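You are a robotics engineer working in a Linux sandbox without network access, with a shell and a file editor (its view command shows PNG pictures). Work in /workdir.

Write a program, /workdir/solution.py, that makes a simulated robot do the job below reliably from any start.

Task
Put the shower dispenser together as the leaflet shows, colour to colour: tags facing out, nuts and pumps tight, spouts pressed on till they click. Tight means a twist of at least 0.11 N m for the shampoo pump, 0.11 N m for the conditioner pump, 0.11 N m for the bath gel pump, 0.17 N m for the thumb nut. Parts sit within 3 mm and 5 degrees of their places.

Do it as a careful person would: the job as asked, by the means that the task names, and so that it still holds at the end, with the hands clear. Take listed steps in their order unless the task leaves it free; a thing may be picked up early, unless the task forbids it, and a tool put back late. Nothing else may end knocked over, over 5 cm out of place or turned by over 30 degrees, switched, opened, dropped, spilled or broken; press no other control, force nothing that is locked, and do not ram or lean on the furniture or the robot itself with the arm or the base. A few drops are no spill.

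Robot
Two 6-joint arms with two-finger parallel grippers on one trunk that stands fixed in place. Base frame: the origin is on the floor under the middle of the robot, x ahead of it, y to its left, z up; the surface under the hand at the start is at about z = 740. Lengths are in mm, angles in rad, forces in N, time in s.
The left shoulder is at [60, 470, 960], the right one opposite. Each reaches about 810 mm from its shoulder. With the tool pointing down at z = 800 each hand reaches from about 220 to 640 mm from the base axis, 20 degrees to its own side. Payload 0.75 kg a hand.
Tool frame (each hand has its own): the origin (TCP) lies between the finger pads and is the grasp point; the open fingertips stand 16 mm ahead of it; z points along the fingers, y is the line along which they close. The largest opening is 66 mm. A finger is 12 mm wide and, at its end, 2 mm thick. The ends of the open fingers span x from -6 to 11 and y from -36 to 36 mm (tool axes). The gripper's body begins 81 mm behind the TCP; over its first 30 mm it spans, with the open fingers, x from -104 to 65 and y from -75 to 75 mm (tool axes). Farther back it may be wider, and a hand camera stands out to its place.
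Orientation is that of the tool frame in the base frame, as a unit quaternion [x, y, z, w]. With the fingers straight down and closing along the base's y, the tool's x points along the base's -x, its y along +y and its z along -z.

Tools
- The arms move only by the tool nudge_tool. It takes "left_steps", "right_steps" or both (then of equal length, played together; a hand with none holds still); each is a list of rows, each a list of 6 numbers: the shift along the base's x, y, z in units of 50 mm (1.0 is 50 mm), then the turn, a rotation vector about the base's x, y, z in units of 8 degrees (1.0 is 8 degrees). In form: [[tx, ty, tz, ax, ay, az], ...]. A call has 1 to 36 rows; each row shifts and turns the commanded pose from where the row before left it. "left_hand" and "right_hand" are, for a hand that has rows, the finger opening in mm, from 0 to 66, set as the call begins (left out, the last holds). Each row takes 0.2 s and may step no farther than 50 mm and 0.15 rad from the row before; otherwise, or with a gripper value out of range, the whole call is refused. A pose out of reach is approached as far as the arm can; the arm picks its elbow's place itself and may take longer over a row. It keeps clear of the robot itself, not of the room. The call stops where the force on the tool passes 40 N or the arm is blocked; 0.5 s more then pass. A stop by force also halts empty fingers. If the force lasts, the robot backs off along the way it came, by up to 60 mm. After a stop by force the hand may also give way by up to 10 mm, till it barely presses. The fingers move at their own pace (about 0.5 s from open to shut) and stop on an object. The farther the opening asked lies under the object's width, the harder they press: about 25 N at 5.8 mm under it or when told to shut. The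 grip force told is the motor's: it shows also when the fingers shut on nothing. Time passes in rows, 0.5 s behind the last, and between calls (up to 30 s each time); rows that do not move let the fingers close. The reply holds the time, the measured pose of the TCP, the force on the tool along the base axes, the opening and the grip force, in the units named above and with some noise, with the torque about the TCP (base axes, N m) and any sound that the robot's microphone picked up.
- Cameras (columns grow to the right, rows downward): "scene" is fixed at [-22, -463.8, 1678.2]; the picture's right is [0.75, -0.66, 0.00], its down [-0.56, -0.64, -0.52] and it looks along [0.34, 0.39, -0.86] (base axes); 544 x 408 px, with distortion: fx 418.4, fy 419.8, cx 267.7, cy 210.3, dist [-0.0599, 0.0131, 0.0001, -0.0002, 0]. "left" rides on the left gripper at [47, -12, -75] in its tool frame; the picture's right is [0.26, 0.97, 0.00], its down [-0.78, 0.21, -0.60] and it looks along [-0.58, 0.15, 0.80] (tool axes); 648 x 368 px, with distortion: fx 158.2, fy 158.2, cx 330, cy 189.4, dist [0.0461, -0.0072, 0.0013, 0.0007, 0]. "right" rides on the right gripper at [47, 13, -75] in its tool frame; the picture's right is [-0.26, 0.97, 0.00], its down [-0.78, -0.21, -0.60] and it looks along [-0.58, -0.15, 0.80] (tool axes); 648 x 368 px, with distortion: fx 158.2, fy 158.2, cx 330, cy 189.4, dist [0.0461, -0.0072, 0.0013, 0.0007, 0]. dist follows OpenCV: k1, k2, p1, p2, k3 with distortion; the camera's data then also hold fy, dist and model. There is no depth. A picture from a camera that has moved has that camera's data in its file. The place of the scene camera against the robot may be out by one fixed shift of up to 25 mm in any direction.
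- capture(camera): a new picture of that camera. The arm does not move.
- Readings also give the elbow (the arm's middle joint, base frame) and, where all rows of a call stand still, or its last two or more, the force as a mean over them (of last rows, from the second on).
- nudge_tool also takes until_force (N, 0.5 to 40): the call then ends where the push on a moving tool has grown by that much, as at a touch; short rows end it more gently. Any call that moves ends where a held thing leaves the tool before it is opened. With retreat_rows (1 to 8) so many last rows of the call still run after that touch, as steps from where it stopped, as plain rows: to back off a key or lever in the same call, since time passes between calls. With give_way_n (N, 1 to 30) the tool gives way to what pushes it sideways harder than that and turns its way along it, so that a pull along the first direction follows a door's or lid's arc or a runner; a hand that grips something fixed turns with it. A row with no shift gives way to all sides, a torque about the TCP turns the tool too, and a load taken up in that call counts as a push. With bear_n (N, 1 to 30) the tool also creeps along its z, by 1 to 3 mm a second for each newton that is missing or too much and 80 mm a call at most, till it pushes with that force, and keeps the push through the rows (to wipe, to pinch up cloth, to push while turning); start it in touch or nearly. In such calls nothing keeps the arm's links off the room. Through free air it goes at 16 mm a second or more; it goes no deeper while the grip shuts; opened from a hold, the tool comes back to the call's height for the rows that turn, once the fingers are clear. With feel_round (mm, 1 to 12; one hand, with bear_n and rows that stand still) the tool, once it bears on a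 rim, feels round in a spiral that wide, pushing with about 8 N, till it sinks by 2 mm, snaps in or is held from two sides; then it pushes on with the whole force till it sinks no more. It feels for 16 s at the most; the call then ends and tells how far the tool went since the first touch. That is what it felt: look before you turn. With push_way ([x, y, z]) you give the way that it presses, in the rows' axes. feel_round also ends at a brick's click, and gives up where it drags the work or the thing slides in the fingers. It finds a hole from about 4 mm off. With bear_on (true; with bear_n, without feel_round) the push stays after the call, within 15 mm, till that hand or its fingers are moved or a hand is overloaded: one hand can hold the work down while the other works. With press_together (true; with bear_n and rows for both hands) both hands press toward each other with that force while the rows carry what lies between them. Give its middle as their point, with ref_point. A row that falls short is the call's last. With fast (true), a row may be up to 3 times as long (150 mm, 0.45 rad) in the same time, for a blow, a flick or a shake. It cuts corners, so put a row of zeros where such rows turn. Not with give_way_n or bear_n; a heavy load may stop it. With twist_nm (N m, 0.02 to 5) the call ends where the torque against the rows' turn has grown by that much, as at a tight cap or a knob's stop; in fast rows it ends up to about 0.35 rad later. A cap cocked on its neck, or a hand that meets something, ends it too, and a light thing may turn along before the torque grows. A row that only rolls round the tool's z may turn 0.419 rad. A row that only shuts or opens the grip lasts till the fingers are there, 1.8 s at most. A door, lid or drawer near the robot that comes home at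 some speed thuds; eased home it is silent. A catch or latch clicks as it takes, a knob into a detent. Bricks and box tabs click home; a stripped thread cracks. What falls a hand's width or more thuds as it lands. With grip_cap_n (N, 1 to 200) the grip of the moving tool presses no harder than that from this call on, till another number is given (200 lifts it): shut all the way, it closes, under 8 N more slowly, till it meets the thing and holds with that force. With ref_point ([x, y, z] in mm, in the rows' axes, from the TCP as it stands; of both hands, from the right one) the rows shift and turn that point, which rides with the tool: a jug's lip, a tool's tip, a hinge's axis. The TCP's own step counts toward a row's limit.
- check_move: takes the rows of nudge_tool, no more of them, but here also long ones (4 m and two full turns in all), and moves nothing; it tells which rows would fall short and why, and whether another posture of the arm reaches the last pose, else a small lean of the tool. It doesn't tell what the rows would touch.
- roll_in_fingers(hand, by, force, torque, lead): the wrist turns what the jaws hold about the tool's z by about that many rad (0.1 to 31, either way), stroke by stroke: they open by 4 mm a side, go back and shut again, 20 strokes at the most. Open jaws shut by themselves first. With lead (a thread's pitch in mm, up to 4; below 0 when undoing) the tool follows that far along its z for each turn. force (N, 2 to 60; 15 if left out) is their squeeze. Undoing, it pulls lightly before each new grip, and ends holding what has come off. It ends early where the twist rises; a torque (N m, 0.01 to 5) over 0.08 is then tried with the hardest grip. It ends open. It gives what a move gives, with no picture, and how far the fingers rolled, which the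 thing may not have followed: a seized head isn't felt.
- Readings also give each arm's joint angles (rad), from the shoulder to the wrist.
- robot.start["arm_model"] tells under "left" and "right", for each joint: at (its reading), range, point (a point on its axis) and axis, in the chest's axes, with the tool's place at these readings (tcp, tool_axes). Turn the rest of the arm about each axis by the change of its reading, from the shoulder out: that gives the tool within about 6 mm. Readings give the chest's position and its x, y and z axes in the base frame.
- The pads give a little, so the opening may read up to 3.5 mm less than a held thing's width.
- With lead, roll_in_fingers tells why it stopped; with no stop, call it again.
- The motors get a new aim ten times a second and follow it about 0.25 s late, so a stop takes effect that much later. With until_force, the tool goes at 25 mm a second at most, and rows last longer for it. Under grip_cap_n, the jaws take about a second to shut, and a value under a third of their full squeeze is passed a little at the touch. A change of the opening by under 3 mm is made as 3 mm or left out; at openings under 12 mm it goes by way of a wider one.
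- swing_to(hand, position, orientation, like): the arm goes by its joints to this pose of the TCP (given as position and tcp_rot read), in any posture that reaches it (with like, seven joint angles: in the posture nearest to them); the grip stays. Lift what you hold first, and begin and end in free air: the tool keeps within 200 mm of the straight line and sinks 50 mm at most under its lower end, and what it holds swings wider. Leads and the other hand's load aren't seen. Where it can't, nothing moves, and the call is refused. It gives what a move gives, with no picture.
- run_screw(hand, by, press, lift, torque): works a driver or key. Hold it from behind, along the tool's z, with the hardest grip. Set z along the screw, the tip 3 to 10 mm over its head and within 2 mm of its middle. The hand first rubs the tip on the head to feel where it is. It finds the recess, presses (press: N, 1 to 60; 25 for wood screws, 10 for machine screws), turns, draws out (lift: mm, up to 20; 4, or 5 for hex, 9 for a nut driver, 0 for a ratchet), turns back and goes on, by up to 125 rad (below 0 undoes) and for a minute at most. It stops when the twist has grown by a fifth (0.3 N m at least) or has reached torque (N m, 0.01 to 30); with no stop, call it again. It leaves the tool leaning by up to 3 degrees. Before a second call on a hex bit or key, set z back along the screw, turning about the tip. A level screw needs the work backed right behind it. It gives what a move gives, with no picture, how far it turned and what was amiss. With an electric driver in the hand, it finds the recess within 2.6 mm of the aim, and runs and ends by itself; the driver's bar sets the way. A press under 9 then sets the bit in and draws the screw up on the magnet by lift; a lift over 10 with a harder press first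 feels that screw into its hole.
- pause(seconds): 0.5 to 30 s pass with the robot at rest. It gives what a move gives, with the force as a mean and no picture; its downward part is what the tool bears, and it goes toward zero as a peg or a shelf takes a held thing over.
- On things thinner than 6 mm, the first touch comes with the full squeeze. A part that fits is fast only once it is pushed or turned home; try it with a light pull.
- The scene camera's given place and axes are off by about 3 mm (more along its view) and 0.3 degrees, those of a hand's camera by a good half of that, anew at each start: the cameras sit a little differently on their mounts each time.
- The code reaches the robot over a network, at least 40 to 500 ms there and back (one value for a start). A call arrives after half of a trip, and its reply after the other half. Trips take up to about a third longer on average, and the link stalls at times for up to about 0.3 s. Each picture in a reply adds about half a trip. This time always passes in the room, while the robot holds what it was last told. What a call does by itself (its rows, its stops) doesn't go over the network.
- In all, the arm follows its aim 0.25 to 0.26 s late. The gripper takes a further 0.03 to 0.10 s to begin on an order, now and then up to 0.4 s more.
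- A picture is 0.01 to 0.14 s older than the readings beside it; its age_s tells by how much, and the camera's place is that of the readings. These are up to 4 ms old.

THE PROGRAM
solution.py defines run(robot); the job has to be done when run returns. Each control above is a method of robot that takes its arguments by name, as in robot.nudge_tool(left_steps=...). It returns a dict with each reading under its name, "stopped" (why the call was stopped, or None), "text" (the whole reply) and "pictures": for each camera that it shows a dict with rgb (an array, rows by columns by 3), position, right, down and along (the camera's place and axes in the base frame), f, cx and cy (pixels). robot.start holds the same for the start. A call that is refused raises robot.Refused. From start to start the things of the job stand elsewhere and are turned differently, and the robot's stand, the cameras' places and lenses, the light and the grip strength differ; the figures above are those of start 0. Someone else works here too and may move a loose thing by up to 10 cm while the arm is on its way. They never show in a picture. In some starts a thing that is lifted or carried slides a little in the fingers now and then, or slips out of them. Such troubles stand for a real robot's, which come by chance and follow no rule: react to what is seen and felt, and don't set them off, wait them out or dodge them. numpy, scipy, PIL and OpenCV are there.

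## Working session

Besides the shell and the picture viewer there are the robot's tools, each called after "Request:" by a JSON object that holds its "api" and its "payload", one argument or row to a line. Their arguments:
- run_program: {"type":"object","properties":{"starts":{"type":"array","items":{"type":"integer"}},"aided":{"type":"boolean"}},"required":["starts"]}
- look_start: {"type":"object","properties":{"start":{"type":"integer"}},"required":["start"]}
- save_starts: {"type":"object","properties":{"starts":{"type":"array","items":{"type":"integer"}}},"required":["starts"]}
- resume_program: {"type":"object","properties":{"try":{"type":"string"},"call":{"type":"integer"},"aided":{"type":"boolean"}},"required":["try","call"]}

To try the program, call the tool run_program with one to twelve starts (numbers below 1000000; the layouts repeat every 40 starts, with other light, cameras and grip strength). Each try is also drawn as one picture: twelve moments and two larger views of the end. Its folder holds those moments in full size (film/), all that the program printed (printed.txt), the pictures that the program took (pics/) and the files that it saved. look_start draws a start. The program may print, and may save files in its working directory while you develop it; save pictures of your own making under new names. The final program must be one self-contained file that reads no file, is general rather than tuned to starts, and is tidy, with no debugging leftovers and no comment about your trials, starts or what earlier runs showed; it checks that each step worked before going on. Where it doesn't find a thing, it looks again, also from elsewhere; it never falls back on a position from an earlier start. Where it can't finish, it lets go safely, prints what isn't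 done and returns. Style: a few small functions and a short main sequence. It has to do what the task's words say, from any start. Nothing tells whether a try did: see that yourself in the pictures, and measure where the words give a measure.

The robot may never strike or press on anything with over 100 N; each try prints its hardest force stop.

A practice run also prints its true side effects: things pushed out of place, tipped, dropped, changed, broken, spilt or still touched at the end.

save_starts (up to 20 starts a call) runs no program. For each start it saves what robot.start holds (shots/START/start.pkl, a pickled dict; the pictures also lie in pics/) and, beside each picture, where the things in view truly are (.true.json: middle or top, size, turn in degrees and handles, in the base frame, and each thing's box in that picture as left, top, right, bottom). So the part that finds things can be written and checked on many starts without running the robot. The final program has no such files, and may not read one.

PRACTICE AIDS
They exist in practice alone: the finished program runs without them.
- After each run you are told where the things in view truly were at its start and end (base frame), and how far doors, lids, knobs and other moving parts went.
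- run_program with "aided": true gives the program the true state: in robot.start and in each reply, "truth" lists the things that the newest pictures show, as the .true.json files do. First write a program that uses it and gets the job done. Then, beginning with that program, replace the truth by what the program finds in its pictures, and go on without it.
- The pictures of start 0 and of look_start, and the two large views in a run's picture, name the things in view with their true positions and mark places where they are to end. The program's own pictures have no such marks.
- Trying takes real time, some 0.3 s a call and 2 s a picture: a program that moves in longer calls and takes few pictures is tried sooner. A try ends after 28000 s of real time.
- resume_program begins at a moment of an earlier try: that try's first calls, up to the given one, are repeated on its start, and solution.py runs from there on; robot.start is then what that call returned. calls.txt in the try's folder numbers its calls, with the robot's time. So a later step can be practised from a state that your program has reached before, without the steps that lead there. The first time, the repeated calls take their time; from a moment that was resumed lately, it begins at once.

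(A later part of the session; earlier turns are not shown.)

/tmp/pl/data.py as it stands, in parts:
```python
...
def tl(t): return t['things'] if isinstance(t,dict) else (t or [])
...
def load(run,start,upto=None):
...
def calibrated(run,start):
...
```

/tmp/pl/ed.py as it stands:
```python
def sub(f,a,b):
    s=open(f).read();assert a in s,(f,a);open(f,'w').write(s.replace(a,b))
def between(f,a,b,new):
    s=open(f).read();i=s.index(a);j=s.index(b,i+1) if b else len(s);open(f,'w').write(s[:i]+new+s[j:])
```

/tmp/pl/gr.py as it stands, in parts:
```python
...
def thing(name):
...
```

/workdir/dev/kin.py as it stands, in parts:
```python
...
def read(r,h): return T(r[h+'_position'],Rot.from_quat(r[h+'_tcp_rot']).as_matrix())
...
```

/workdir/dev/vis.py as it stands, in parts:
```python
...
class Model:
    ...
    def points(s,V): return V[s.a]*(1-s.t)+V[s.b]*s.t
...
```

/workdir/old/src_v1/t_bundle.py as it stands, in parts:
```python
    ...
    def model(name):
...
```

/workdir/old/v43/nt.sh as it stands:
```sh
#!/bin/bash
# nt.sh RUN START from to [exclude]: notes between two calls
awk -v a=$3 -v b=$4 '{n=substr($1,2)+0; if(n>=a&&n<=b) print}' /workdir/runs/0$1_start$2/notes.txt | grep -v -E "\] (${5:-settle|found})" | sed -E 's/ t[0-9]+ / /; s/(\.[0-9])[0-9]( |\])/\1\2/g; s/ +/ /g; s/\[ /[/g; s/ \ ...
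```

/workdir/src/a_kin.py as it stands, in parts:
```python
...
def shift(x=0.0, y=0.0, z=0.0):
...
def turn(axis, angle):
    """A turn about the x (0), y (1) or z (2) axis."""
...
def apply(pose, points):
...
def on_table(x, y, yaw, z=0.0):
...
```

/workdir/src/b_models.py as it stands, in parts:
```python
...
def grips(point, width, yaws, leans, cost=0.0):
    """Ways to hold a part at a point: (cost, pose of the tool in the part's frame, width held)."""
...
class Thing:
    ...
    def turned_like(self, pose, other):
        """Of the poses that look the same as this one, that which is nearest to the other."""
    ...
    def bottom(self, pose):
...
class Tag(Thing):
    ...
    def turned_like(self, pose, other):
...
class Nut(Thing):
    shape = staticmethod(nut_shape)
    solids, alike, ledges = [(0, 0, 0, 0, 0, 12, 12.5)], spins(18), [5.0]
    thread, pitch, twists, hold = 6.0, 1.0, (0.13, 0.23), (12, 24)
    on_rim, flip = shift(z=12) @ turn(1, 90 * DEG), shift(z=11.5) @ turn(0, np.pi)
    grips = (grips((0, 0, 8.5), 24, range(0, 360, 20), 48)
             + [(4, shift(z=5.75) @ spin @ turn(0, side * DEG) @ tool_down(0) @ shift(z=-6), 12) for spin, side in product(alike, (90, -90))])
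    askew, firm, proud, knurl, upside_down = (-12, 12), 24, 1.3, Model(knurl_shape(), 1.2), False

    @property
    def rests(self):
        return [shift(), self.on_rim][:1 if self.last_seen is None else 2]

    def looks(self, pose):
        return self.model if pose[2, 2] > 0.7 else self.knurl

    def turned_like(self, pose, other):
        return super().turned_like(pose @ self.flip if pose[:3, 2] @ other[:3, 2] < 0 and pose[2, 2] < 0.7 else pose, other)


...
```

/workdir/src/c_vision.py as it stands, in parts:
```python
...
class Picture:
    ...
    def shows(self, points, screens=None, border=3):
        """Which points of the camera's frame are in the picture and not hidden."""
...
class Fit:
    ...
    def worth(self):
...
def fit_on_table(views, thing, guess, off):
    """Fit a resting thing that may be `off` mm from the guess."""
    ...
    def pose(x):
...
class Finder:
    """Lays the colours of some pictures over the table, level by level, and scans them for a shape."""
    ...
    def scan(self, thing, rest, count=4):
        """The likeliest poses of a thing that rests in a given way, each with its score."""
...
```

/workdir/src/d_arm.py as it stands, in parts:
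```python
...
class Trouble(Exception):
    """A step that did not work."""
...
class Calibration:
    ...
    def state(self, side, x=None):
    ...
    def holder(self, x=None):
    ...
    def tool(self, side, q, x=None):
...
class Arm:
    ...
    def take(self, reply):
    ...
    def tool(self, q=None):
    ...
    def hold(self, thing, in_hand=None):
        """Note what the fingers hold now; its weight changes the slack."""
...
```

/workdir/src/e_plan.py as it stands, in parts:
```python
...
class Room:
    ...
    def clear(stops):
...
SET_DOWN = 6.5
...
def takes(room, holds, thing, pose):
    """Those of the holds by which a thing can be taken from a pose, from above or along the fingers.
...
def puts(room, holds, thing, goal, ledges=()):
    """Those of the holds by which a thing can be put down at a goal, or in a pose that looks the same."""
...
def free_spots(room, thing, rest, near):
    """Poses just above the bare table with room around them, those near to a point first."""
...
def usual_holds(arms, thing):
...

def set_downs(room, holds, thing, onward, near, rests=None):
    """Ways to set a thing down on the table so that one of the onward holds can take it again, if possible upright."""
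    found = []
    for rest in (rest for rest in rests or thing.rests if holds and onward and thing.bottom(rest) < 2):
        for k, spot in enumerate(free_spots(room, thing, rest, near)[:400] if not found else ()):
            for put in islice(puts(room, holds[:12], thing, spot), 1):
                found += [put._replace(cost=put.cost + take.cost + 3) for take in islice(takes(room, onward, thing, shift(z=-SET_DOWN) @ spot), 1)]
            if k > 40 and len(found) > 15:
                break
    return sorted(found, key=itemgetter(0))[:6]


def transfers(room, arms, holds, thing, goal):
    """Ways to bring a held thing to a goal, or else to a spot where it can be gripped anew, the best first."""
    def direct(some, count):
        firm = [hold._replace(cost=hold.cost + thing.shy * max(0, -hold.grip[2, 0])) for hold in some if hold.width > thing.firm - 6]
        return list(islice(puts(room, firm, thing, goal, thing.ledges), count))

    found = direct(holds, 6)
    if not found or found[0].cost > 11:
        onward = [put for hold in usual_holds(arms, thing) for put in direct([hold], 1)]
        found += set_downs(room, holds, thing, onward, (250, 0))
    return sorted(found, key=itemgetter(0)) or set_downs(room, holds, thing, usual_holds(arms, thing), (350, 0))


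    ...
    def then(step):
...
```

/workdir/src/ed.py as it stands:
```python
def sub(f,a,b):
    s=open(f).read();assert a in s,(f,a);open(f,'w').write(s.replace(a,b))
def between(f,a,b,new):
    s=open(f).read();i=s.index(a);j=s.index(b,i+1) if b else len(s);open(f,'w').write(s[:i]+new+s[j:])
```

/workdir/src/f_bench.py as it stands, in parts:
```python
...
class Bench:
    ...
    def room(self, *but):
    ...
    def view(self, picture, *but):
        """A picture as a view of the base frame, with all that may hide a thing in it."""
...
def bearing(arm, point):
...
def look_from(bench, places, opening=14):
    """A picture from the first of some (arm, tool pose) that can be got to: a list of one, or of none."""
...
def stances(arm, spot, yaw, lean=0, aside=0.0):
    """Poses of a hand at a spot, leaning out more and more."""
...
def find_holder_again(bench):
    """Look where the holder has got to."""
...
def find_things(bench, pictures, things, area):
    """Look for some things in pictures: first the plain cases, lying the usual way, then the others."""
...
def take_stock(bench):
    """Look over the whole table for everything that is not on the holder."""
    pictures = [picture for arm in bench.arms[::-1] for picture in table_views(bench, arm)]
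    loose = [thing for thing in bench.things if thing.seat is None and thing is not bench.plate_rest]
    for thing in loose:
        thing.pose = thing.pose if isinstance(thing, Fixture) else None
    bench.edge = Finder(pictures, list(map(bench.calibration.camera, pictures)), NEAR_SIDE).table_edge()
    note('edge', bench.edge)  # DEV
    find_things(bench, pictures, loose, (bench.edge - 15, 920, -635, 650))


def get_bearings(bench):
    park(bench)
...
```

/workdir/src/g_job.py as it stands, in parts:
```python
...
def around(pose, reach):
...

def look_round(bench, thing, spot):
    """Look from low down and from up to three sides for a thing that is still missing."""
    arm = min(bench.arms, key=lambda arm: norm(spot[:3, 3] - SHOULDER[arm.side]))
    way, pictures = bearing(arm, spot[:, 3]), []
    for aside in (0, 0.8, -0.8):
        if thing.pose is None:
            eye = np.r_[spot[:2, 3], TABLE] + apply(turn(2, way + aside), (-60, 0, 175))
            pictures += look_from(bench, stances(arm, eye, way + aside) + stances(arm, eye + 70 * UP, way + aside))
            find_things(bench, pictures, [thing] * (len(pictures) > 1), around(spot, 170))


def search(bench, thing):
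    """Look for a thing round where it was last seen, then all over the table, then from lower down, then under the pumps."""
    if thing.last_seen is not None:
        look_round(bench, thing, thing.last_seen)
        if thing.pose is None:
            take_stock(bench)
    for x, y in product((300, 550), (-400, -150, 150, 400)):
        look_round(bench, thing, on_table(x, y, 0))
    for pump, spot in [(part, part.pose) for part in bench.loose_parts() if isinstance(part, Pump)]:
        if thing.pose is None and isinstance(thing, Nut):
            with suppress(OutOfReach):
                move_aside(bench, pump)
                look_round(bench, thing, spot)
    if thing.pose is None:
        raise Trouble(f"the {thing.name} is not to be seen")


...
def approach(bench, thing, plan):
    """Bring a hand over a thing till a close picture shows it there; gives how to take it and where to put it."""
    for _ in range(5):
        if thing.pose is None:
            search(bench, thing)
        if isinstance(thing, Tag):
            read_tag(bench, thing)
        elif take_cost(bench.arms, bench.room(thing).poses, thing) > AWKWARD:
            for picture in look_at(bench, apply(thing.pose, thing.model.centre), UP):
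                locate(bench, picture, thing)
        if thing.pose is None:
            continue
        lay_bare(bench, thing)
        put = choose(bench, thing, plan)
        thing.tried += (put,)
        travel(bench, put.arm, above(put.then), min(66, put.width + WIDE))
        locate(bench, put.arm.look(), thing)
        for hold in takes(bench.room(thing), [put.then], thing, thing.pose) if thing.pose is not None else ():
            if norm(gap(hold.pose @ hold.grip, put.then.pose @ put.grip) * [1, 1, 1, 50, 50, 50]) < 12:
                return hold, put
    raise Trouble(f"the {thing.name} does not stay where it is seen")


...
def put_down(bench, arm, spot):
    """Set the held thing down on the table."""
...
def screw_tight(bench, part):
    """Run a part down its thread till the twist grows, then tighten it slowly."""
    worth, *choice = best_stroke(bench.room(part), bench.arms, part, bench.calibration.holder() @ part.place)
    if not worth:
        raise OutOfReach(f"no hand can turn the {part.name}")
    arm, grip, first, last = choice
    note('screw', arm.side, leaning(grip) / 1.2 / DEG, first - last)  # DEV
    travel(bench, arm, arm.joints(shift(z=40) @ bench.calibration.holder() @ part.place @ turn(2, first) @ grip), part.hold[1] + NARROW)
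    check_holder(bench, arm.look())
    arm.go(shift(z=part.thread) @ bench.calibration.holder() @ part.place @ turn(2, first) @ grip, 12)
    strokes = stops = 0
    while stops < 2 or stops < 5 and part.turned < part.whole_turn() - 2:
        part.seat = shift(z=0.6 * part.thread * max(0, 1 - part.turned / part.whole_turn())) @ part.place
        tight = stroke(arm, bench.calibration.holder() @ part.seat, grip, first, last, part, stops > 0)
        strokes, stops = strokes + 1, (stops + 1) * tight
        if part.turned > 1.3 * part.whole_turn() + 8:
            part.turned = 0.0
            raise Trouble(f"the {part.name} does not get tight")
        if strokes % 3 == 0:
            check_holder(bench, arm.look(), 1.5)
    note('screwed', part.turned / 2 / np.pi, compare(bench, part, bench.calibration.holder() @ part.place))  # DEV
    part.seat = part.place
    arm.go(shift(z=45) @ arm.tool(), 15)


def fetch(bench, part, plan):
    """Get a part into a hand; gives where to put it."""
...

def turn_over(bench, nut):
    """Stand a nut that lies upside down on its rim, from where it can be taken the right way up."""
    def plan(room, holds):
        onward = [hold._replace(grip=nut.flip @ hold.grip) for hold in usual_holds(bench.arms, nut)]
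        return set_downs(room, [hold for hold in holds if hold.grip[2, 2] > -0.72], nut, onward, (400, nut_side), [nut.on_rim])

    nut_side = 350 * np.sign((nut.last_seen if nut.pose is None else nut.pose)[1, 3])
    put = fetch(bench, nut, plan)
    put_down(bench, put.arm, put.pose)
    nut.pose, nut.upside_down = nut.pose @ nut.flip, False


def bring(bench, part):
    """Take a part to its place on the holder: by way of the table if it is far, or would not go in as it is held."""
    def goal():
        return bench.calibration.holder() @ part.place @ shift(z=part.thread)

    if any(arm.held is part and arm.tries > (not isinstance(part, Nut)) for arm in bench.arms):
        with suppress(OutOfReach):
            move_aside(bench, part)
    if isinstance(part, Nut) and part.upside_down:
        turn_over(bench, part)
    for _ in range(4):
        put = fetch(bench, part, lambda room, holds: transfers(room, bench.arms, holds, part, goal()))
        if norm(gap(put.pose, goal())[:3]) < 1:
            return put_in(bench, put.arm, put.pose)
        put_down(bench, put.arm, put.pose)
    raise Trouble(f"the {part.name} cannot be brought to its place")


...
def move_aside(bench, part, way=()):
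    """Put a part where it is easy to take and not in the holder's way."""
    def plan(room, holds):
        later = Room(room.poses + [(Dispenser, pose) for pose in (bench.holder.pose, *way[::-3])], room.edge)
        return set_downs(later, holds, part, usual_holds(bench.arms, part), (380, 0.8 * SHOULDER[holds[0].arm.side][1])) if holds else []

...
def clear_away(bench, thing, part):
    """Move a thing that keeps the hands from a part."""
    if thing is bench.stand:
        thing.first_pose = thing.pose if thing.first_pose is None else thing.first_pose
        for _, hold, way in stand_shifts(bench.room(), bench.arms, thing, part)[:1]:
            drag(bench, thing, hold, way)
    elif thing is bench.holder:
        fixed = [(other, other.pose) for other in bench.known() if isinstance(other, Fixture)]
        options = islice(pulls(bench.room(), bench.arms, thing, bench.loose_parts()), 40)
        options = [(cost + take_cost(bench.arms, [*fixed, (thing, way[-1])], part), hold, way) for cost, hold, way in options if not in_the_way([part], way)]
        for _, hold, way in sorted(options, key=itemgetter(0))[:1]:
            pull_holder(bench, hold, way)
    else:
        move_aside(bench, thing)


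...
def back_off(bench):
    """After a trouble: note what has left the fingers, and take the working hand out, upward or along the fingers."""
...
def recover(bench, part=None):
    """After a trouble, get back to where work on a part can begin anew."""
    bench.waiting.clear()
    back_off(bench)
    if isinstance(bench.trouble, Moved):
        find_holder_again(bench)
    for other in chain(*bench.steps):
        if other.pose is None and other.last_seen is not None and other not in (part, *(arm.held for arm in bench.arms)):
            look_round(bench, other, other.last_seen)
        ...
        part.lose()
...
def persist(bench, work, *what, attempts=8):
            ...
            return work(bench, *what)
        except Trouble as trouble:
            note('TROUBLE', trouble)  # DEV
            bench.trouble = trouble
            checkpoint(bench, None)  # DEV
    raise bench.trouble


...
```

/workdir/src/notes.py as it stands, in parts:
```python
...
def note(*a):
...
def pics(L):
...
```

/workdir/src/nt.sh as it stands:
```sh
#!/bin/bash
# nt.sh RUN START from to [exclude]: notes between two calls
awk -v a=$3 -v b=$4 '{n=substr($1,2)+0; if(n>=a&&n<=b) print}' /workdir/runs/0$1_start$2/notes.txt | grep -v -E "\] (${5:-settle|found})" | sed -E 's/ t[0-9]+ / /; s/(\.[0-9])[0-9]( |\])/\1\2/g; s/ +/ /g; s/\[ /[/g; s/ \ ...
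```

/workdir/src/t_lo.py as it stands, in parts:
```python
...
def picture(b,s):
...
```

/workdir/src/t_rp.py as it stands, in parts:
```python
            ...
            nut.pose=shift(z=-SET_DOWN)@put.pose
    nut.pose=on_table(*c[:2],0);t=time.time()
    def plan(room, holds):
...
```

```bash
cd /workdir/src; cat > e.py <<'E'
from ed import *
sub('b_models.py','upside_down = (-12, 12), 24,','upside_down = (-24, -12, 12, 24), 24,')
sub('b_models.py','''    grips = (grips((0, 0, 8.5), 24, range(0, 360, 20), 48)
''','''    grips = (grips((0, 0, 8.5), 24, range(0, 360, 20), 48)
             + [grip for grip in grips((0, 0, 7), 24, range(0, 360, 20), 128, 3) if grip[1][2, 2] > -0.6]
''')
sub('t_rp.py',"nut.pose=on_table(*c[:2],0);t=time.time()","nut.pose=free_spots(b.room(nut),nut,shift(),(380,376*np.sign(c[1])))[0]@shift(z=-6.5);t=time.time()")
E
python3 e.py; export OMP_NUM_THREADS=1; time python3 t_rp.py
```

```text
chose thumb nut right 17.54 24 [322.26  97.26 758.5 ] 22.00 0
    206 0 take lean 29 up 0.0 t 5.8
chose thumb nut left 4.91 24 [ 333.47 -168.19  873.5 ] 48.00 0
    206 0 take lean 42 up 1.0 t 1.6
chose thumb nut right 17.32 24 [322.26 132.26 758.5 ] 38.00 400
    206 45 take lean 38 up 0.0 t 5.4
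chose thumb nut left 4.92 24 [ 333.47 -168.19  873.5 ] 48.00 0
    206 45 take lean 42 up 1.0 t 1.5
chose thumb nut right 16.00 24 [ 333.47 -168.19  873.5 ] 88.00 0
    206 90 take lean 28 up 1.0 t 4.8
chose thumb nut right 25.77 24 [330.    59.05 758.5 ] 20.85 0
    206 135 take lean 25 up 0.0 t 4.2
chose thumb nut left 5.94 24 [ 333.47 -168.19  873.5 ] 48.00 0
    206 135 take lean 42 up 1.0 t 1.6
chose thumb nut right 13.64 24 [ 333.47 -168.19  873.5 ] 80.00 0
    206 180 take lean 22 up 1.0 t 5.5
chose thumb nut right 12.81 24 [ 333.47 -168.19  873.5 ] 88.00 0
    206 270 take lean 20 up 1.0 t 4.9
chose thumb nut right 12.88 24 [ 322.26 -377.26  758.5 ] 42.00 0
flip [ 0.7 -0.7  0. ] 6.8
chose thumb nut left 7.92 24 [258.54  88.48 873.5 ] 40.00 0
    223 0 take lean 51 up 1.0 t 1.2
chose thumb nut left 4.43 24 [258.54  88.48 873.5 ] 48.00 0
    223 45 take lean 42 up 1.0 t 1.3
chose thumb nut left 4.63 24 [258.54  88.48 873.5 ] 40.00 0
    223 90 take lean 50 up 1.0 t 1.4
chose thumb nut left 9.20 24 [258.54  88.48 873.5 ] 88.00 0
    223 135 take lean 20 up 1.0 t 1.0
chose thumb nut left 12.65 24 [258.54  88.48 873.5 ] 88.00 0
    223 180 take lean 20 up 1.0 t 9.0
chose thumb nut left 13.54 24 [258.54  88.48 873.5 ] 88.00 0
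    223 270 take lean 20 up 1.0 t 7.9
chose thumb nut left 10.73 24 [435.   395.95 758.5 ] 42.00 0
flip [-0. -1.  0.] 5.5
real	1m10.266s
user	1m9.294s
sys	0m0.320s
```

```bash
cd /workdir/src; cat ck.py; cat > t_st.py <<'E'
from t_lo import *
from data import tl
import copy
for s0 in map(int,sys.argv[1:]):
    P=notes.pics(notes.load(56,s0));cks=sorted(int(f.split('_')[-1][:-4]) for f in glob.glob(f'/workdir/runs/056_start{s0}/ck_*.pkl'));k=0
    for i,s in enumerate(P):
        c=[n for n in cks if n<=s['n']]
        if not c: continue
        b,H=pickle.load(open(f'/workdir/runs/056_start{s0}/ck_{c[-1]}.pkl','rb'));st=b.stand
        if H is None or st.pose is None: continue
        p=picture(b,s);v=b.view(p,st);x=apply(v[1]@st.pose,st.model.points[::5]);sh=p.shows(x,v[2]).mean()
        T=[t for t in tl(s['truth']) if t['name']=='pump stand']
        if sh>.6 and norm(x.mean(0))<330 and T:
            old=st.pose;true=apply(b.calibration.holder()@inv(H),T[0]['centre'])
            f=fit_on_table([v],st,old,5);g=max([fit_on_table([v],st,q,5) for _,q in Finder([p],[inv(v[1])],around(old,40)).scan(st,np.eye(4),3)],key=Fit.worth)
            print(s0,i,s['n'],int(norm(x.mean(0))),f'{sh:.1f} old',(old[:2,3]-true[:2]).round(),f'fit {f.worth():.2f}',(f.pose[:2,3]-true[:2]).round(),f'scan {g.worth():.2f}',(g.pose[:2,3]-true[:2]).round(),T[0]['tilt'])
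            k+=1
            if k>22: break
E
export OMP_NUM_THREADS=1; (python3 t_st.py 224 205 > /tmp/a.txt &  python3 t_st.py 210 225 > /tmp/b.txt; wait); cat /tmp/a.txt /tmp/b.txt
```

```text
# helpers for checkpoints
from g_job import *
import pickle,glob,sys,notes
def cks(run,s): return sorted(glob.glob(f'/workdir/runs/{int(run):03d}_start{s}/ck_*.pkl'),key=lambda f:int(f.split('_')[-1][:-4]))
def ck(run,s,k=-1): return pickle.load(open(cks(run,s)[k],'rb'))[0]
def named(b,n): return [t for t in b.things if t.name==n][0]
if __name__=='__main__':
    from top import top,mont
    B=[ck(*a.split('_')) for a in sys.argv[1:]]
    mont([top(b.known(),.5) for b in B],2,'/workdir/view/a.png',1,True,sys.argv[1:])
205 88 432 323 0.9 old [-1. -2.] fit 0.66 [ 2. -5.] scan 0.71 [ 5. -6.] 0
205 89 439 322 0.7 old [-1. -2.] fit 0.72 [ 4. -7.] scan 0.50 [ -4. -13.] 0
```

```bash
cd /workdir/src; sed -i 's/sh>.6 and norm(x.mean(0))<330/sh>.3 and norm(x.mean(0))<400/' t_st.py; export OMP_NUM_THREADS=1; (python3 t_st.py 224 205 > /tmp/a.txt &  python3 t_st.py 210 225 > /tmp/b.txt; wait); cat /tmp/a.txt /tmp/b.txt; ./nt.sh 56 224 670 760 'learn|settle|stroke|edges|in hand' | cut -c1-170 | head -50
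```

```text
205 85 416 182 0.4 old [-1. -2.] fit 0.72 [3. 3.] scan 0.66 [3. 2.] 0
205 86 418 194 0.3 old [-1. -2.] fit 0.62 [2. 1.] scan 0.26 [33.  8.] 0
205 88 432 323 0.9 old [-1. -2.] fit 0.66 [ 2. -5.] scan 0.71 [ 5. -6.] 0
205 89 439 322 0.7 old [-1. -2.] fit 0.72 [ 4. -7.] scan 0.50 [ -4. -13.] 0
205 97 503 268 0.5 old [ 1. -0.] fit 0.57 [6. 2.] scan 0.41 [ 5. 21.] 0
[675 p110] STOPPED stopped in row 13 (right hand): the torque grew by the amount asked
[681 p111] STOPPED stopped in row 4 (right hand): the torque grew by the amount asked
[682 p111] screwed 1.9 TRUE [0.7 0.3 0.] yaw -36 tilt 0
[683 p111] ===== bath gel pump real 1455
[683 p111] chose bath gel pump right 10.1 33 [295. -71.2 762.5] 35.0 400
[685 p112] locate bath gel pump 0.9 206 [11.1 3.3 -0.2 -0.0 -1.0 3.8] TRUE [0.6 -3.2 -1.5] yaw 89 tilt 81
[685 p112] chose bath gel pump right 11.7 33 [295. -68.7 762.5] 51.0 0
[688 p113] locate bath gel pump 0.6 69 [3.0 4.1 1.2 -0.6 -1.2 1.6] TRUE [2.1 -0.6 -2.8] yaw 95 tilt 81
[688 p113] chose bath gel pump right 13.3 33 [295. -71.2 762.5] 35.3 400
[691 p114] locate bath gel pump 0.8 179 [-4.4 -17.2 1.5 1.7 -0.6 -7.0] TRUE [0.6 -2. -6.4] yaw 104 tilt 83
[691 p114] chose bath gel pump right 11.4 33 [295. -106.2 762.5] 43.0 400
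[693 p115] locate bath gel pump 0.8 233 [0.0 1.0 -0.4 0. 0.1 0.3] TRUE [1.5 -1.8 -6.1] yaw 107 tilt 83
[700 p115] grasp 33 30.4 21.0 [2.5 -1. 0.5 1.0 0.8 0.5]
[705 p116] set down [3.6 -4.5 18.4 -5.2 -2.3 -0.3]
[707 p116] chose bath gel pump right 3.3 33 [424.8 -125.1 878.] 72.0 0
[709 p117] locate bath gel pump 0.9 185 [-0.9 13.3 -17.8 3.1 2.2 1.0] TRUE [-1.7 -0.1 -0.9] yaw 109 tilt 83
[709 p117] chose bath gel pump right 3.6 33 [424.8 -125.1 878.] 72.0 0
[711 p118] locate bath gel pump 0.8 185 [-0.3 -0.4 1. -0.4 -0.0 -0.0] TRUE [-2.2 0.1 -1.7] yaw 94 tilt 83
[718 p118] grasp 33 32.0 20.6 [4.7 -7.2 -5.4 2.0 3.7 4.2]
[722 p120] hover TRUE [0.1 2.5 -5.] yaw 157 tilt 26
[723 p120] STOPPED stopped in row 8 (right hand): the held thing left the tool
[723 p120] TROUBLE the right arm was stopped: stopped in row 8 (right hand): the held thing left the tool
[729 p122] found bath gel pump [0.1 0.9] [369.2 24.8 755.8 -69.2 63.6 75.4]
[729 p122] chose bath gel pump left 5.2 33 [425.5 -125.3 878.] 72.0 0
[732 p123] locate bath gel pump 0.9 219 [-0.5 2.5 1.4 -1.4 -0.0 -0.6] TRUE [0.7 2.1 -1.1] yaw -97 tilt 87
[739 p123] grasp 33 32.0 21.6 [0.6 0.5 0.9 -0.1 0.1 0.1]
[743 p125] hover TRUE [0.4 2.4 -2.5] yaw -126 tilt 1
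[753 p125] sink [1.5 1.7 77.3 0.3 0.4 0.3]
[754 p126] passed 0.1 TRUE [-0.4 2.2 -2.8] yaw -126 tilt 2
```

```bash
cd /workdir/src; cat > e.py <<'E'
from ed import *
between('g_job.py','def look_round','def search','''def views_round(bench, spot):
    """Pictures of a spot on the table, from low down and from up to three sides."""
    arm = min(bench.arms, key=lambda arm: norm(spot[:3, 3] - SHOULDER[arm.side]))
    for way in bearing(arm, spot[:, 3]) + np.array([0, 0.8, -0.8]):
        eye = np.r_[spot[:2, 3], TABLE] + apply(turn(2, way), (-60, 0, 175))
        yield from look_from(bench, stances(arm, eye, way) + stances(arm, eye + 70 * UP, way))


def look_round(bench, thing, spot):
    """Look round a spot for a thing, for as long as it is missing."""
    views, pictures = views_round(bench, spot), []
    while thing.pose is None and (picture := next(views, None)):
        pictures.append(picture)
        find_things(bench, pictures, [thing] * (len(pictures) > 1), around(spot, 170))


def watch_stand(bench, spot):
    """The pump stand is light: see where it is now, if something has been disturbed at a spot near it."""
    stand, old = bench.stand, bench.stand.pose
    if old is not None and norm(gap(old, spot)[:2]) < 170:
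        pictures, stand.pose = list(views_round(bench, old)), None
        if len(pictures) > 1:
            find_things(bench, pictures, [stand], around(old, 80))
        stand.pose = old if stand.pose is None else stand.turned_like(stand.pose, old)
        note('stand', gap(old, stand.pose) / UNITS)  # DEV


''')
sub('g_job.py','''                return hold, put
    raise Trouble(f"the {thing.name} does not stay''','''                return hold, put
        watch_stand(bench, put.then.pose)
    raise Trouble(f"the {thing.name} does not stay''')
sub('g_job.py','''        thing.first_pose = thing.pose if thing.first_pose is None else thing.first_pose
''','')
sub('f_bench.py','''    find_things(bench, pictures, loose, (bench.edge - 15, 920, -635, 650))
''','''    find_things(bench, pictures, loose, (bench.edge - 15, 920, -635, 650))
    if bench.stand.first_pose is None:
        bench.stand.first_pose = bench.stand.pose
''')
sub('g_job.py','''    bench.waiting.clear()
    back_off(bench)
    if isinstance(bench.trouble, Moved):
        find_holder_again(bench)
''','''    knocks = [arm.tool() for arm in bench.arms if isinstance(bench.trouble, Stopped) and not arm.parked and arm.held is None]
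    bench.waiting.clear()
    back_off(bench)
    if isinstance(bench.trouble, Moved):
        find_holder_again(bench)
    for spot in knocks:
        watch_stand(bench, spot)
''')
sub('g_job.py','''        except Trouble as trouble:
            note('TROUBLE', trouble)  # DEV
''','''        except (Trouble, ValueError, bench.robot.Refused) as trouble:
            note('TROUBLE', trouble, '' if isinstance(trouble, Trouble) else __import__('traceback').format_exc())  # DEV
''')
sub('g_job.py','    raise bench.trouble\n','    raise Trouble(bench.trouble)\n')
E
python3 e.py; python3 -c "import g_job"; cat hook4.py; cat dev_wrapper.py; cat > hook6.py <<'E'
# practice only: turns the first nut over on purpose and stops after the nuts
import g_job,json
from g_job import *
old=g_job.install;state={}
def install(bench,part):
    if isinstance(part,Nut) and not state:
        state[1]=1
        move_aside(bench,part);turn_over(bench,part);note('CHAOS turned over')
    if isinstance(part,Pump): part.done=True;return
    if isinstance(part,Spout): part.done=True;return
    old(bench,part)
g_job.install=install
E
grep "=====" ../runs/056_start208/notes.txt; grep "=====" ../runs/056_start206/notes.txt
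```

```text
# stop after the steps named in cfg
import g_job,json
cfg=json.load(open('/workdir/src/cfg.json'));old=g_job.assemble
def hook(bench):
    bench.steps=bench.steps[:cfg['steps']];old(bench)
g_job.assemble=hook
import sys; sys.path.insert(0,'/workdir/src')
import notes, traceback
def run(robot):
    import exp
    try: exp.run(notes.Logged(robot))
    except Exception: notes.note(traceback.format_exc())
[53 t107 p24] ===== holder real 191
[70 t163 p26] ===== bath gel tag real 263
[102 t230 p33] ===== conditioner tag real 318
[130 t280 p40] ===== shampoo tag real 363
[156 t327 p47] ===== bath gel refill real 410
[182 t375 p52] ===== conditioner refill real 459
[221 t464 p62] ===== shampoo refill real 543
[260 t532 p70] ===== lock plate real 604
[287 t584 p75] ===== thumb nut real 655
[353 t739 p82] ===== thumb nut real 817
[417 t906 p89] ===== shampoo pump real 980
[474 t1044 p97] ===== conditioner pump real 1118
[535 t1180 p105] ===== bath gel pump real 1251
[602 t1318 p114] ===== shampoo spout real 1372
[636 t1410 p119] ===== conditioner spout real 1464
[670 t1479 p124] ===== bath gel spout real 1534
[706 t1574 p129] ===== holder real 1638
[57 t106 p26] ===== holder real 227
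[97 t201 p30] ===== bath gel tag real 323
[127 t264 p37] ===== conditioner tag real 375
[160 t312 p44] ===== shampoo tag real 422
[187 t353 p51] ===== bath gel refill real 460
[212 t403 p56] ===== conditioner refill real 513
[238 t446 p61] ===== shampoo refill real 557
[267 t504 p67] ===== lock plate real 614
[296 t565 p72] ===== thumb nut real 675
[372 t729 p80] ===== thumb nut real 844
```

```bash
cd /workdir/src; cat > e.py <<'E'
from ed import *
between('g_job.py','def turn_over','def bring','''def turn_over(bench, nut):
    """Stand a nut that lies upside down on its rim, from where it can be taken the right way up."""
    def plan(room, holds):
        onward = [hold._replace(grip=nut.flip @ hold.grip) for hold in usual_holds(bench.arms, nut)]
        return set_downs(room, [hold for hold in holds if hold.grip[2, 2] > -0.72], nut, onward, rests=[nut.on_rim])

    put = fetch(bench, nut, plan)
    put_down(bench, put.arm, put.pose)
    nut.pose, nut.upside_down = nut.pose @ nut.flip, False


''')
sub('g_job.py','usual_holds(bench.arms, part), (380, 0.8 * SHOULDER[holds[0].arm.side][1])) if holds else []','usual_holds(bench.arms, part))')
between('e_plan.py','def set_downs','def transfers','''def set_downs(room, holds, thing, onward, near=None, rests=None):
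    """Ways to set a thing down, if possible upright and near a point or else before the arm, so that an onward hold can take it again."""
    found = []
    for rest in (rest for rest in rests or thing.rests if holds and onward and thing.bottom(rest) < 2):
        near = near or (380, 0.8 * SHOULDER[holds[0].arm.side][1])
        for k, spot in enumerate(free_spots(room, thing, rest, near)[:400] if not found else ()):
            for put in islice(puts(room, holds[:12], thing, spot), 1):
                found += [put._replace(cost=put.cost + take.cost + 3) for take in islice(takes(room, onward, thing, shift(z=-SET_DOWN) @ spot), 1)]
            if k > 40 and len(found) > 15:
                break
    return sorted(found, key=itemgetter(0))[:6]


''')
E
python3 e.py; python3 -c "import g_job"; echo '{"hook":"hook6","ck":"/workdir/runs/056_start208/ck_287.pkl"}' > cfg.json
```

```text
(no output)
```

Request:
{"api": "resume_program", "payload": {
  "try": "056_start208",
  "call": 287,
  "aided": true
}}

```text
start 208: the program ran to its end; ended at 2101 s after 507 calls; force stops 0; side effects: none; picture: runs/057_start208/film.png
truly, at the start (base frame, mm): dispenser holder middle [384.0, 23.0, 809.0], turned -84.0 degrees; shampoo refill middle [457.0, 230.0, 809.0], turned -109.0 degrees; shampoo tag middle [361.0, 415.0, 762.0], turned -82.0 degrees; conditioner refill middle [525.0, 108.0, 809.0], turned -120.0 degrees; conditioner tag middle [382.0, 260.0, 762.0], turned -82.0 degrees; bath gel refill middle [485.0, 483.0, 809.0], turned -113.0 degrees; bath gel tag middle [372.0, 338.0, 762.0], turned -82.0 degrees; lock plate middle [251.0, 359.0, 755.0], turned -98.0 degrees; shampoo pump middle [220.0, -81.0, 751.0], turned 154.0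 degrees; conditioner pump middle [509.0, 0.0, 751.0], turned 71.0 degrees; conditioner spout middle [237.0, -392.0, 750.0], turned 36.0 degrees; bath gel pump middle [600.0, -105.0, 751.0], turned -114.0 degrees; bath gel spout middle [339.0, -236.0, 750.0], turned -9.0 degrees; thumb nut middle [265.0, 97.0, 746.0], turned -45.0 degrees; thumb nut middle [242.0, -1.0, 746.0], turned -115.0 degrees; pump stand middle [488.0, -250.0, 800.0], turned -90.0 degrees
truly, at the end (base frame, mm): dispenser holder middle [368.0, 25.0, 809.0], turned -77.0 degrees; shampoo refill middle [355.0, 99.0, 817.0], turned -167.0 degrees; shampoo tag middle [307.0, 87.0, 765.0], turned -77.0 degrees; conditioner refill middle [372.0, 25.0, 817.0], turned -167.0 degrees; conditioner tag middle [324.0, 14.0, 765.0], turned -77.0 degrees; bath gel refill middle [389.0, -48.0, 817.0], turned 13.0 degrees; bath gel tag middle [340.0, -59.0, 765.0], turned -77.0 degrees; lock plate middle [372.0, 27.0, 864.0], turned -77.0 degrees; shampoo pump middle [220.0, -81.0, 751.0], turned 154.0 degrees; shampoo spout middle [519.0, -392.0, 750.0], turned -72.0 degrees; conditioner pump middle [375.0, -417.0, 751.0], turned 44.0 degrees; conditioner spout middle [237.0, -392.0, 750.0], turned 36.0 degrees; bath gel pump middle [600.0, -105.0, 751.0], turned -114.0 degrees; bath gel spout middle [339.0, -236.0, 750.0], turned -9.0 degrees; thumb nut middle [265.0, 97.0, 746.0], turned -45.0 degrees; thumb nut middle [344.0, 150.0, 873.0], turned 178.0 degrees
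Stopped: the thumb nut does not get tight. Not done: thumb nut, thumb nut, shampoo pump, conditioner pump, bath gel pump, shampoo spout, conditioner spout, bath gel spout
```

```bash
cd /workdir/src; ./nt.sh 57 208 0 400 'learn|settle|edges' | cut -c1-190 | head -70; grep -c . ../runs/057_start208/notes.txt; grep TROUBLE ../runs/057_start208/notes.txt
```

```text
[287 p-1] ===== holder real 568
[287 p-1] ===== thumb nut real 568
[287 p-1] chose thumb nut left 7.9 24 [505. 350. 746.5] 8.0 0
[289 p0] locate thumb nut 0.7 55 [2.7 -2.0 -0. -0.0 0.0 -0.] TRUE [-1.4 0.2 0.4] yaw -116 tilt 0
[289 p0] chose thumb nut left 7.5 24 [575. 350. 746.5] 16.0 0
[291 p1] locate thumb nut 0.8 70 [0.0 -1.5 0.5 -0.0 0.0 -0.] TRUE [-3. 0.2 -0.2] yaw -116 tilt 0
[296 p1] grasp 24 23.0 33.2 [-0.0 0.4 -0.5 -0.0 0.1 0.2]
[298 p2] in hand thumb nut [-0.7 -0.0 0.2 -0. 1.5 -0.]
[301 p2] set down [-1.9 0.2 -2.4 0.1 0.5 0.1]
[303 p2] chose thumb nut left 11.0 24 [470. 430.9 758.5] 42.0 0
[305 p3] locate thumb nut 0.9 72 [-2.7 -0.5 1.5 -0.1 -0.1 0.] TRUE [-0.8 0.5 0.8] yaw -117 tilt 0
[309 p3] grasp 24 23.2 32.9 [-0.7 0.8 -0.1 0.1 0.0 0.2]
[311 p4] in hand thumb nut [-0.5 0.1 0. -0. 1.9 -0.]
[314 p4] set down [0.6 0.3 -1.3 0.0 -0.3 0.1]
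[316 p4] CHAOS turned over
[316 p4] chose thumb nut left 4.6 24 [374.7 148.7 873.5] 40.0 0
[318 p5] locate thumb nut 0.5 35 [-0.9 -2.7 0.4 -0.0 -0.0 5.0] TRUE [-2.5 -0.1 0.9] yaw -5 tilt 90
[323 p5] grasp 24 24.0 33.1 [0.2 -0.2 0.1 0.2 -0.0 -0.0]
[325 p6] in hand thumb nut [2.5 0.3 -0.1 0. 0.6 -0.]
[327 p7] in hand thumb nut [-0.6 0.2 -0.0 0. 0.2 -0.]
[327 p7] hover TRUE [1.5 1.6 3.9] yaw 105 tilt 178
[331 p7] sink [0.5 1.0 0.9 -0.2 0.2 -0.2]
[338 p7] sink [0.4 -0.9 5.4 -0.3 -0.2 -0.1]
[339 p7] raked 0.7 [1.1 1.6 1.0 0.7 0.4 -0.0]
[341 p7] sink [-0.0 -0.0 -1.8 -0.3 0.1 -0.1]
[342 p8] in hand thumb nut [0.2 -0.0 -0.0 -0. 0.0 0.]
[342 p8] passed 0.5 TRUE [1.4 1.2 3.8] yaw 105 tilt 178
[344 p8] placed TRUE [-0.1 0.4 -6.5] yaw 106 tilt 180
[344 p8] screw left 0.0 5.50
[350 p9] stroke 5.4 False 22.8 [1.6 0.6 2.3 -0.3 -0.5] [0.08, 0.1, 0.0] 
[354 p9] stroke 5.4 False 22.8 [1.5 0.5 2.5 -0.3 -0.6] [0.05, 0.03, 0.0] 
[358 p9] stroke 5.4 False 22.8 [1.4 0.5 2.3 -0.4 -0.6] [0.17, 0.15, -0.0] 
[363 p10] stroke 5.4 False 22.8 [1.4 0.9 2.6 -0.3 -0.7] [0.06, 0.07, 0.0] 
[367 p10] stroke 5.4 False 22.8 [1.9 1.3 3.0 -0.3 -0.6] [0.05, -0.01, -0.0] 
[371 p10] stroke 5.4 False 23.0 [2. 1.0 3.3 -0.3 -0.6] [0.11, 0.12, -0.0] 
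[377 p11] stroke 4.9 False 23.8 [2.3 1.7 0.0 0.0 -0.4] [-0.01, 0.0, 0.0] 
[381 p11] stroke 4.9 False 23.8 [1.5 1.9 0.1 0.2 -0.4] [0.13, 0.06, -0.0] 
[385 p11] stroke 4.9 False 23.5 [2.1 1.9 1.0 0.0 -0.5] [0.11, 0.1, 0.0] 
[390 p12] stroke 4.9 False 22.8 [2.8 1.3 0.9 -0.0 -0.5] [0.12, 0.08, -0.0] 
[394 p12] stroke 4.9 False 23.0 [1.9 1.9 0.8 -0.1 -0.5] [0.02, -0.03, 0.0] 
[395 p12] TROUBLE the thumb nut does not get tight 
[397 p12] screw left 0.0 5.50
246
[395 t904 p12] TROUBLE the thumb nut does not get tight 
[448 t1077 p16] TROUBLE the thumb nut does not get tight 
[505 t1257 p20] TROUBLE the thumb nut does not get tight 
[567 t1438 p24] TROUBLE the thumb nut does not get tight 
[633 t1630 p28] TROUBLE the thumb nut does not get tight 
[700 t1824 p32] TROUBLE the thumb nut does not get tight 
[708 t1844 p33] TROUBLE the thumb nut is not between the fingers 
[772 t2035 p38] TROUBLE the thumb nut does not get tight 
```

```bash
cd /workdir/src; cat > e.py <<'E'
from ed import *
sub('g_job.py','''            part.turned = 0.0
            raise Trouble(f"the {part.name} does not get tight")''','''            part.turned = 0.0
            if isinstance(part, Nut):
                part.seat, part.upside_down = None, True
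            raise Trouble(f"the {part.name} does not get tight")''')
sub('g_job.py','''    if any(arm.held is part and arm.tries > (not isinstance(part, Nut)) for arm in bench.arms):
        with suppress(OutOfReach):
            move_aside(bench, part)
    if isinstance(part, Nut) and part.upside_down:
        turn_over(bench, part)
''','''    if isinstance(part, Nut) and part.upside_down:
        turn_over(bench, part)
    elif any(arm.held is part and arm.tries > (not isinstance(part, Nut)) for arm in bench.arms):
        with suppress(OutOfReach):
            move_aside(bench, part)
''')
sub('g_job.py','''    put = fetch(bench, nut, plan)
''','''    move_aside(bench, nut)
    put = fetch(bench, nut, plan)
''')
sub('g_job.py','Stand a nut that lies upside down','Stand a nut that is upside down')
E
python3 e.py; echo '{}' > cfg.json; cat build.py; python3 build.py /tmp/sol.py; python3 -m pyflakes /tmp/sol.py 2>&1 | head; wc /tmp/sol.py; sed -n 1,150p /tmp/sol.py; python3 - <<'E'
import ast,re,collections
s=open('/tmp/sol.py').read();t=ast.parse(s);c=collections.Counter(re.findall(r'[A-Za-z_]\w*',s))
names=set()
for n in ast.walk(t):
    if isinstance(n,(ast.FunctionDef,ast.ClassDef)): names.add(n.name)
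    if isinstance(n,ast.Name) and isinstance(n.ctx,ast.Store): names.add(n.id)
    if isinstance(n,ast.Attribute) and isinstance(n.ctx,ast.Store): names.add(n.attr)
    if isinstance(n,ast.alias): names.add(n.asname or n.name)
    if isinstance(n,ast.arg): names.add(n.arg)
print([n for n in names if c[n]<2])
E
```

```text
import re,sys,glob
out=[]
for f in sorted(glob.glob('/workdir/src/[a-h]_*.py')):
    out+= [l for l in open(f).read().split('\n') if not l.rstrip().endswith('# DEV')]+['']
s='\n'.join(out)
s=re.sub(r'\n{4,}','\n\n\n',s).rstrip()+'\n'
open(sys.argv[1] if len(sys.argv)>1 else '/workdir/src/final.py','w').write(s)
compile(s,'x','exec');print(len(s.split('\n')),'lines')
2423 lines
python3.13: No module named pyflakes
  2422  15795 118968 /tmp/sol.py
import numpy as np
import cv2
from collections import namedtuple
from contextlib import suppress
from functools import lru_cache
from heapq import heapify, heappop, heappush
from itertools import chain, islice, product
from operator import itemgetter
from numpy.linalg import inv, norm
from scipy.ndimage import gaussian_filter, map_coordinates
from scipy.spatial import ConvexHull, cKDTree
from scipy.spatial.transform import Rotation

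# ---------------------------------------------------------------- poses

TABLE = 740.0
DEG = np.pi / 180
UP = np.array([0.0, 0.0, 1.0])


def unit(v):
    return v / (norm(v, axis=-1, keepdims=True) + 1e-12)


def shift(x=0.0, y=0.0, z=0.0):
    m = np.eye(4)
    m[:3, 3] = x, y, z
    return m


def turn(axis, angle):
    """A turn about the x (0), y (1) or z (2) axis."""
    i, j = (axis + 1) % 3, (axis + 2) % 3
    m = np.eye(4)
    m[i, i] = m[j, j] = np.cos(angle)
    m[j, i] = np.sin(angle)
    m[i, j] = -m[j, i]
    return m


def pose_of(six):
    """The pose given by a shift and a rotation vector."""
    m = shift(*six[:3])
    m[:3, :3] = cv2.Rodrigues(np.array(six[3:], float))[0]
    return m


def six_of(pose):
    return np.r_[pose[:3, 3], Rotation.from_matrix(pose[:3, :3]).as_rotvec()]


def gap(a, b):
    """Shift and rotation vector, in base axes, that lead from pose a to pose b."""
    return np.r_[b[:3, 3] - a[:3, 3], Rotation.from_matrix(b[:3, :3] @ a[:3, :3].T).as_rotvec()]


def moved(pose, six):
    m = pose_of(six)
    m[:3, :3] = m[:3, :3] @ pose[:3, :3]
    m[:3, 3] += pose[:3, 3]
    return m


def line(start, goal, step):
    way = gap(start, goal)
    n = int(max(norm(way[:3]), norm(way[3:]) * 300) / step) + 1
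    return [moved(start, way * k / n) for k in range(1, n + 1)]


def apply(pose, points):
    return np.asarray(points, float) @ pose[:3, :3].T + pose[:3, 3]


def on_table(x, y, yaw, z=0.0):
    return shift(x, y, TABLE + z) @ turn(2, yaw)


def yaw_of(pose):
    return np.arctan2(pose[1, 0], pose[0, 0])


def tilt_of(pose):
    return np.arccos(np.clip(pose[2, 2], -1, 1))


def tool_down(yaw=0.0, lean=0.0, way=None):
    """Fingers down, the camera looking toward `yaw`, the fingers leaning out toward `way`."""
    way = yaw if way is None else way
    return turn(2, way) @ turn(1, -lean) @ turn(2, yaw - way) @ turn(1, np.pi)


# ---------------------------------------------------------------- arm kinematics

SHOULDER = {"left": np.array([60.0, 470.0, 960.0]), "right": np.array([60.0, -470.0, 960.0])}
UPPER, CRANK, FOREARM, HAND = np.hypot(59.55, 300), np.arctan2(59.55, 300), 300.0, 199.8
JOINT_LOW = np.array([-3.054, -1.815, CRANK + 0.17, -3.054, 0.17, -3.054])
JOINT_HIGH = np.array([3.054, 1.2217, 2.75, 3.054, 2.199, 3.054])
JOINT_AXIS = (2, 1, 1, 2, 1, 2)
LINK = (np.eye(4), np.eye(4), shift(59.55, 0, 300), shift(z=FOREARM), np.eye(4), np.eye(4))


def frames(side, q):
    """The frame behind each of the six joints, then that of the tool."""
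    out = [shift(*SHOULDER[side])]
    for link, axis, angle in zip(LINK, JOINT_AXIS, q):
        out.append(out[-1] @ link @ turn(axis, angle))
    return np.array(out[1:] + [out[-1] @ shift(z=HAND)])


def forward(side, q):
    return frames(side, q)[-1]


def inverse(side, tool):
    """Joint angles, elbow up, for a tool pose; None where it is too far."""
    wrist = tool[:3, 3] - tool[:3, 2] * HAND - SHOULDER[side]
    cos = (wrist @ wrist - UPPER ** 2 - FOREARM ** 2) / (2 * UPPER * FOREARM)
    if abs(cos) > 1:
        return None
    bend = np.arccos(cos)
    swing = np.arctan2(wrist[1], wrist[0])
    rise = np.arctan2(norm(wrist[:2]), wrist[2]) - np.arctan2(FOREARM * np.sin(bend), UPPER + FOREARM * cos)
    w = (turn(2, swing) @ turn(1, rise + bend)).T @ tool
    return np.array([swing, rise - CRANK, bend + CRANK, np.arctan2(w[1, 2], w[0, 2]),
                     np.arccos(np.clip(w[2, 2], -1, 1)), np.arctan2(w[2, 1], -w[2, 0])])


def jacobian(side, q):
    f = frames(side, q)
    axes = f[range(6), :3, JOINT_AXIS]
    return np.r_[np.cross(axes, f[6, :3, 3] - f[:6, :3, 3]).T, axes.T]


def weight_torque(q):
    """About what the arm's own weight puts on each joint (N m)."""
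    sin, cos = np.sin([q[1] + q[2], q[3], q[4]]), np.cos([q[1] + q[2], q[3], q[4]])
    elbow = 3.75 * sin[0] + 0.9 * (sin[0] * cos[2] + cos[0] * cos[1] * sin[2])
    return np.array([0, elbow + 6.12 * np.sin(q[1] + CRANK), elbow, -0.9 * sin[0] * sin[1] * sin[2],
                     0.9 * (cos[0] * sin[2] + sin[0] * cos[1] * cos[2]), 0])


# ---------------------------------------------------------------- shapes of the parts


class Model:
    """A thing made of convex pieces, each given as (material, corner points)."""

    def __init__(self, pieces, step=2.0):
        self.pieces, self.corners = pieces, np.vstack([corners for _, corners in pieces])
        self.material = np.array([material for material, _ in pieces] + ["none"])
['run']
```

```bash
cd /workdir/src; cat > e.py <<'E'
from ed import *
between('a_kin.py','import numpy as np','from numpy.linalg','''"""Put the shower dispenser together: tags, refills, lock plate, thumb nuts, pumps and spouts, in that order.

The hands' cameras find each thing by its colour and outline, and the holder serves as the landmark by which the arms
are calibrated. Each part is looked at in the fingers, felt into its place and checked there. The main sequence is at the end.
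"""
from collections import namedtuple
from contextlib import suppress
from functools import lru_cache
from heapq import heapify, heappop, heappush
from itertools import chain, islice, product
from operator import itemgetter

import cv2
import numpy as np
''')
E
python3 e.py; python3 build.py /tmp/sol.py; python3 -c "import g_job"; mkdir -p ../old/v58; cp [a-h]_*.py ../old/v58/; cp /tmp/sol.py ../old/solution_v58.py; cat cfg.json; cat ../solution.py; df -h /workdir | tail -1
```

```text
2429 lines
{}
import sys; sys.path.insert(0,'/workdir/src')
import notes, traceback
def run(robot):
    import exp
    try: exp.run(notes.Logged(robot))
    except Exception: notes.note(traceback.format_exc())
/dev/vda        252G   22G   60G  27% /
```

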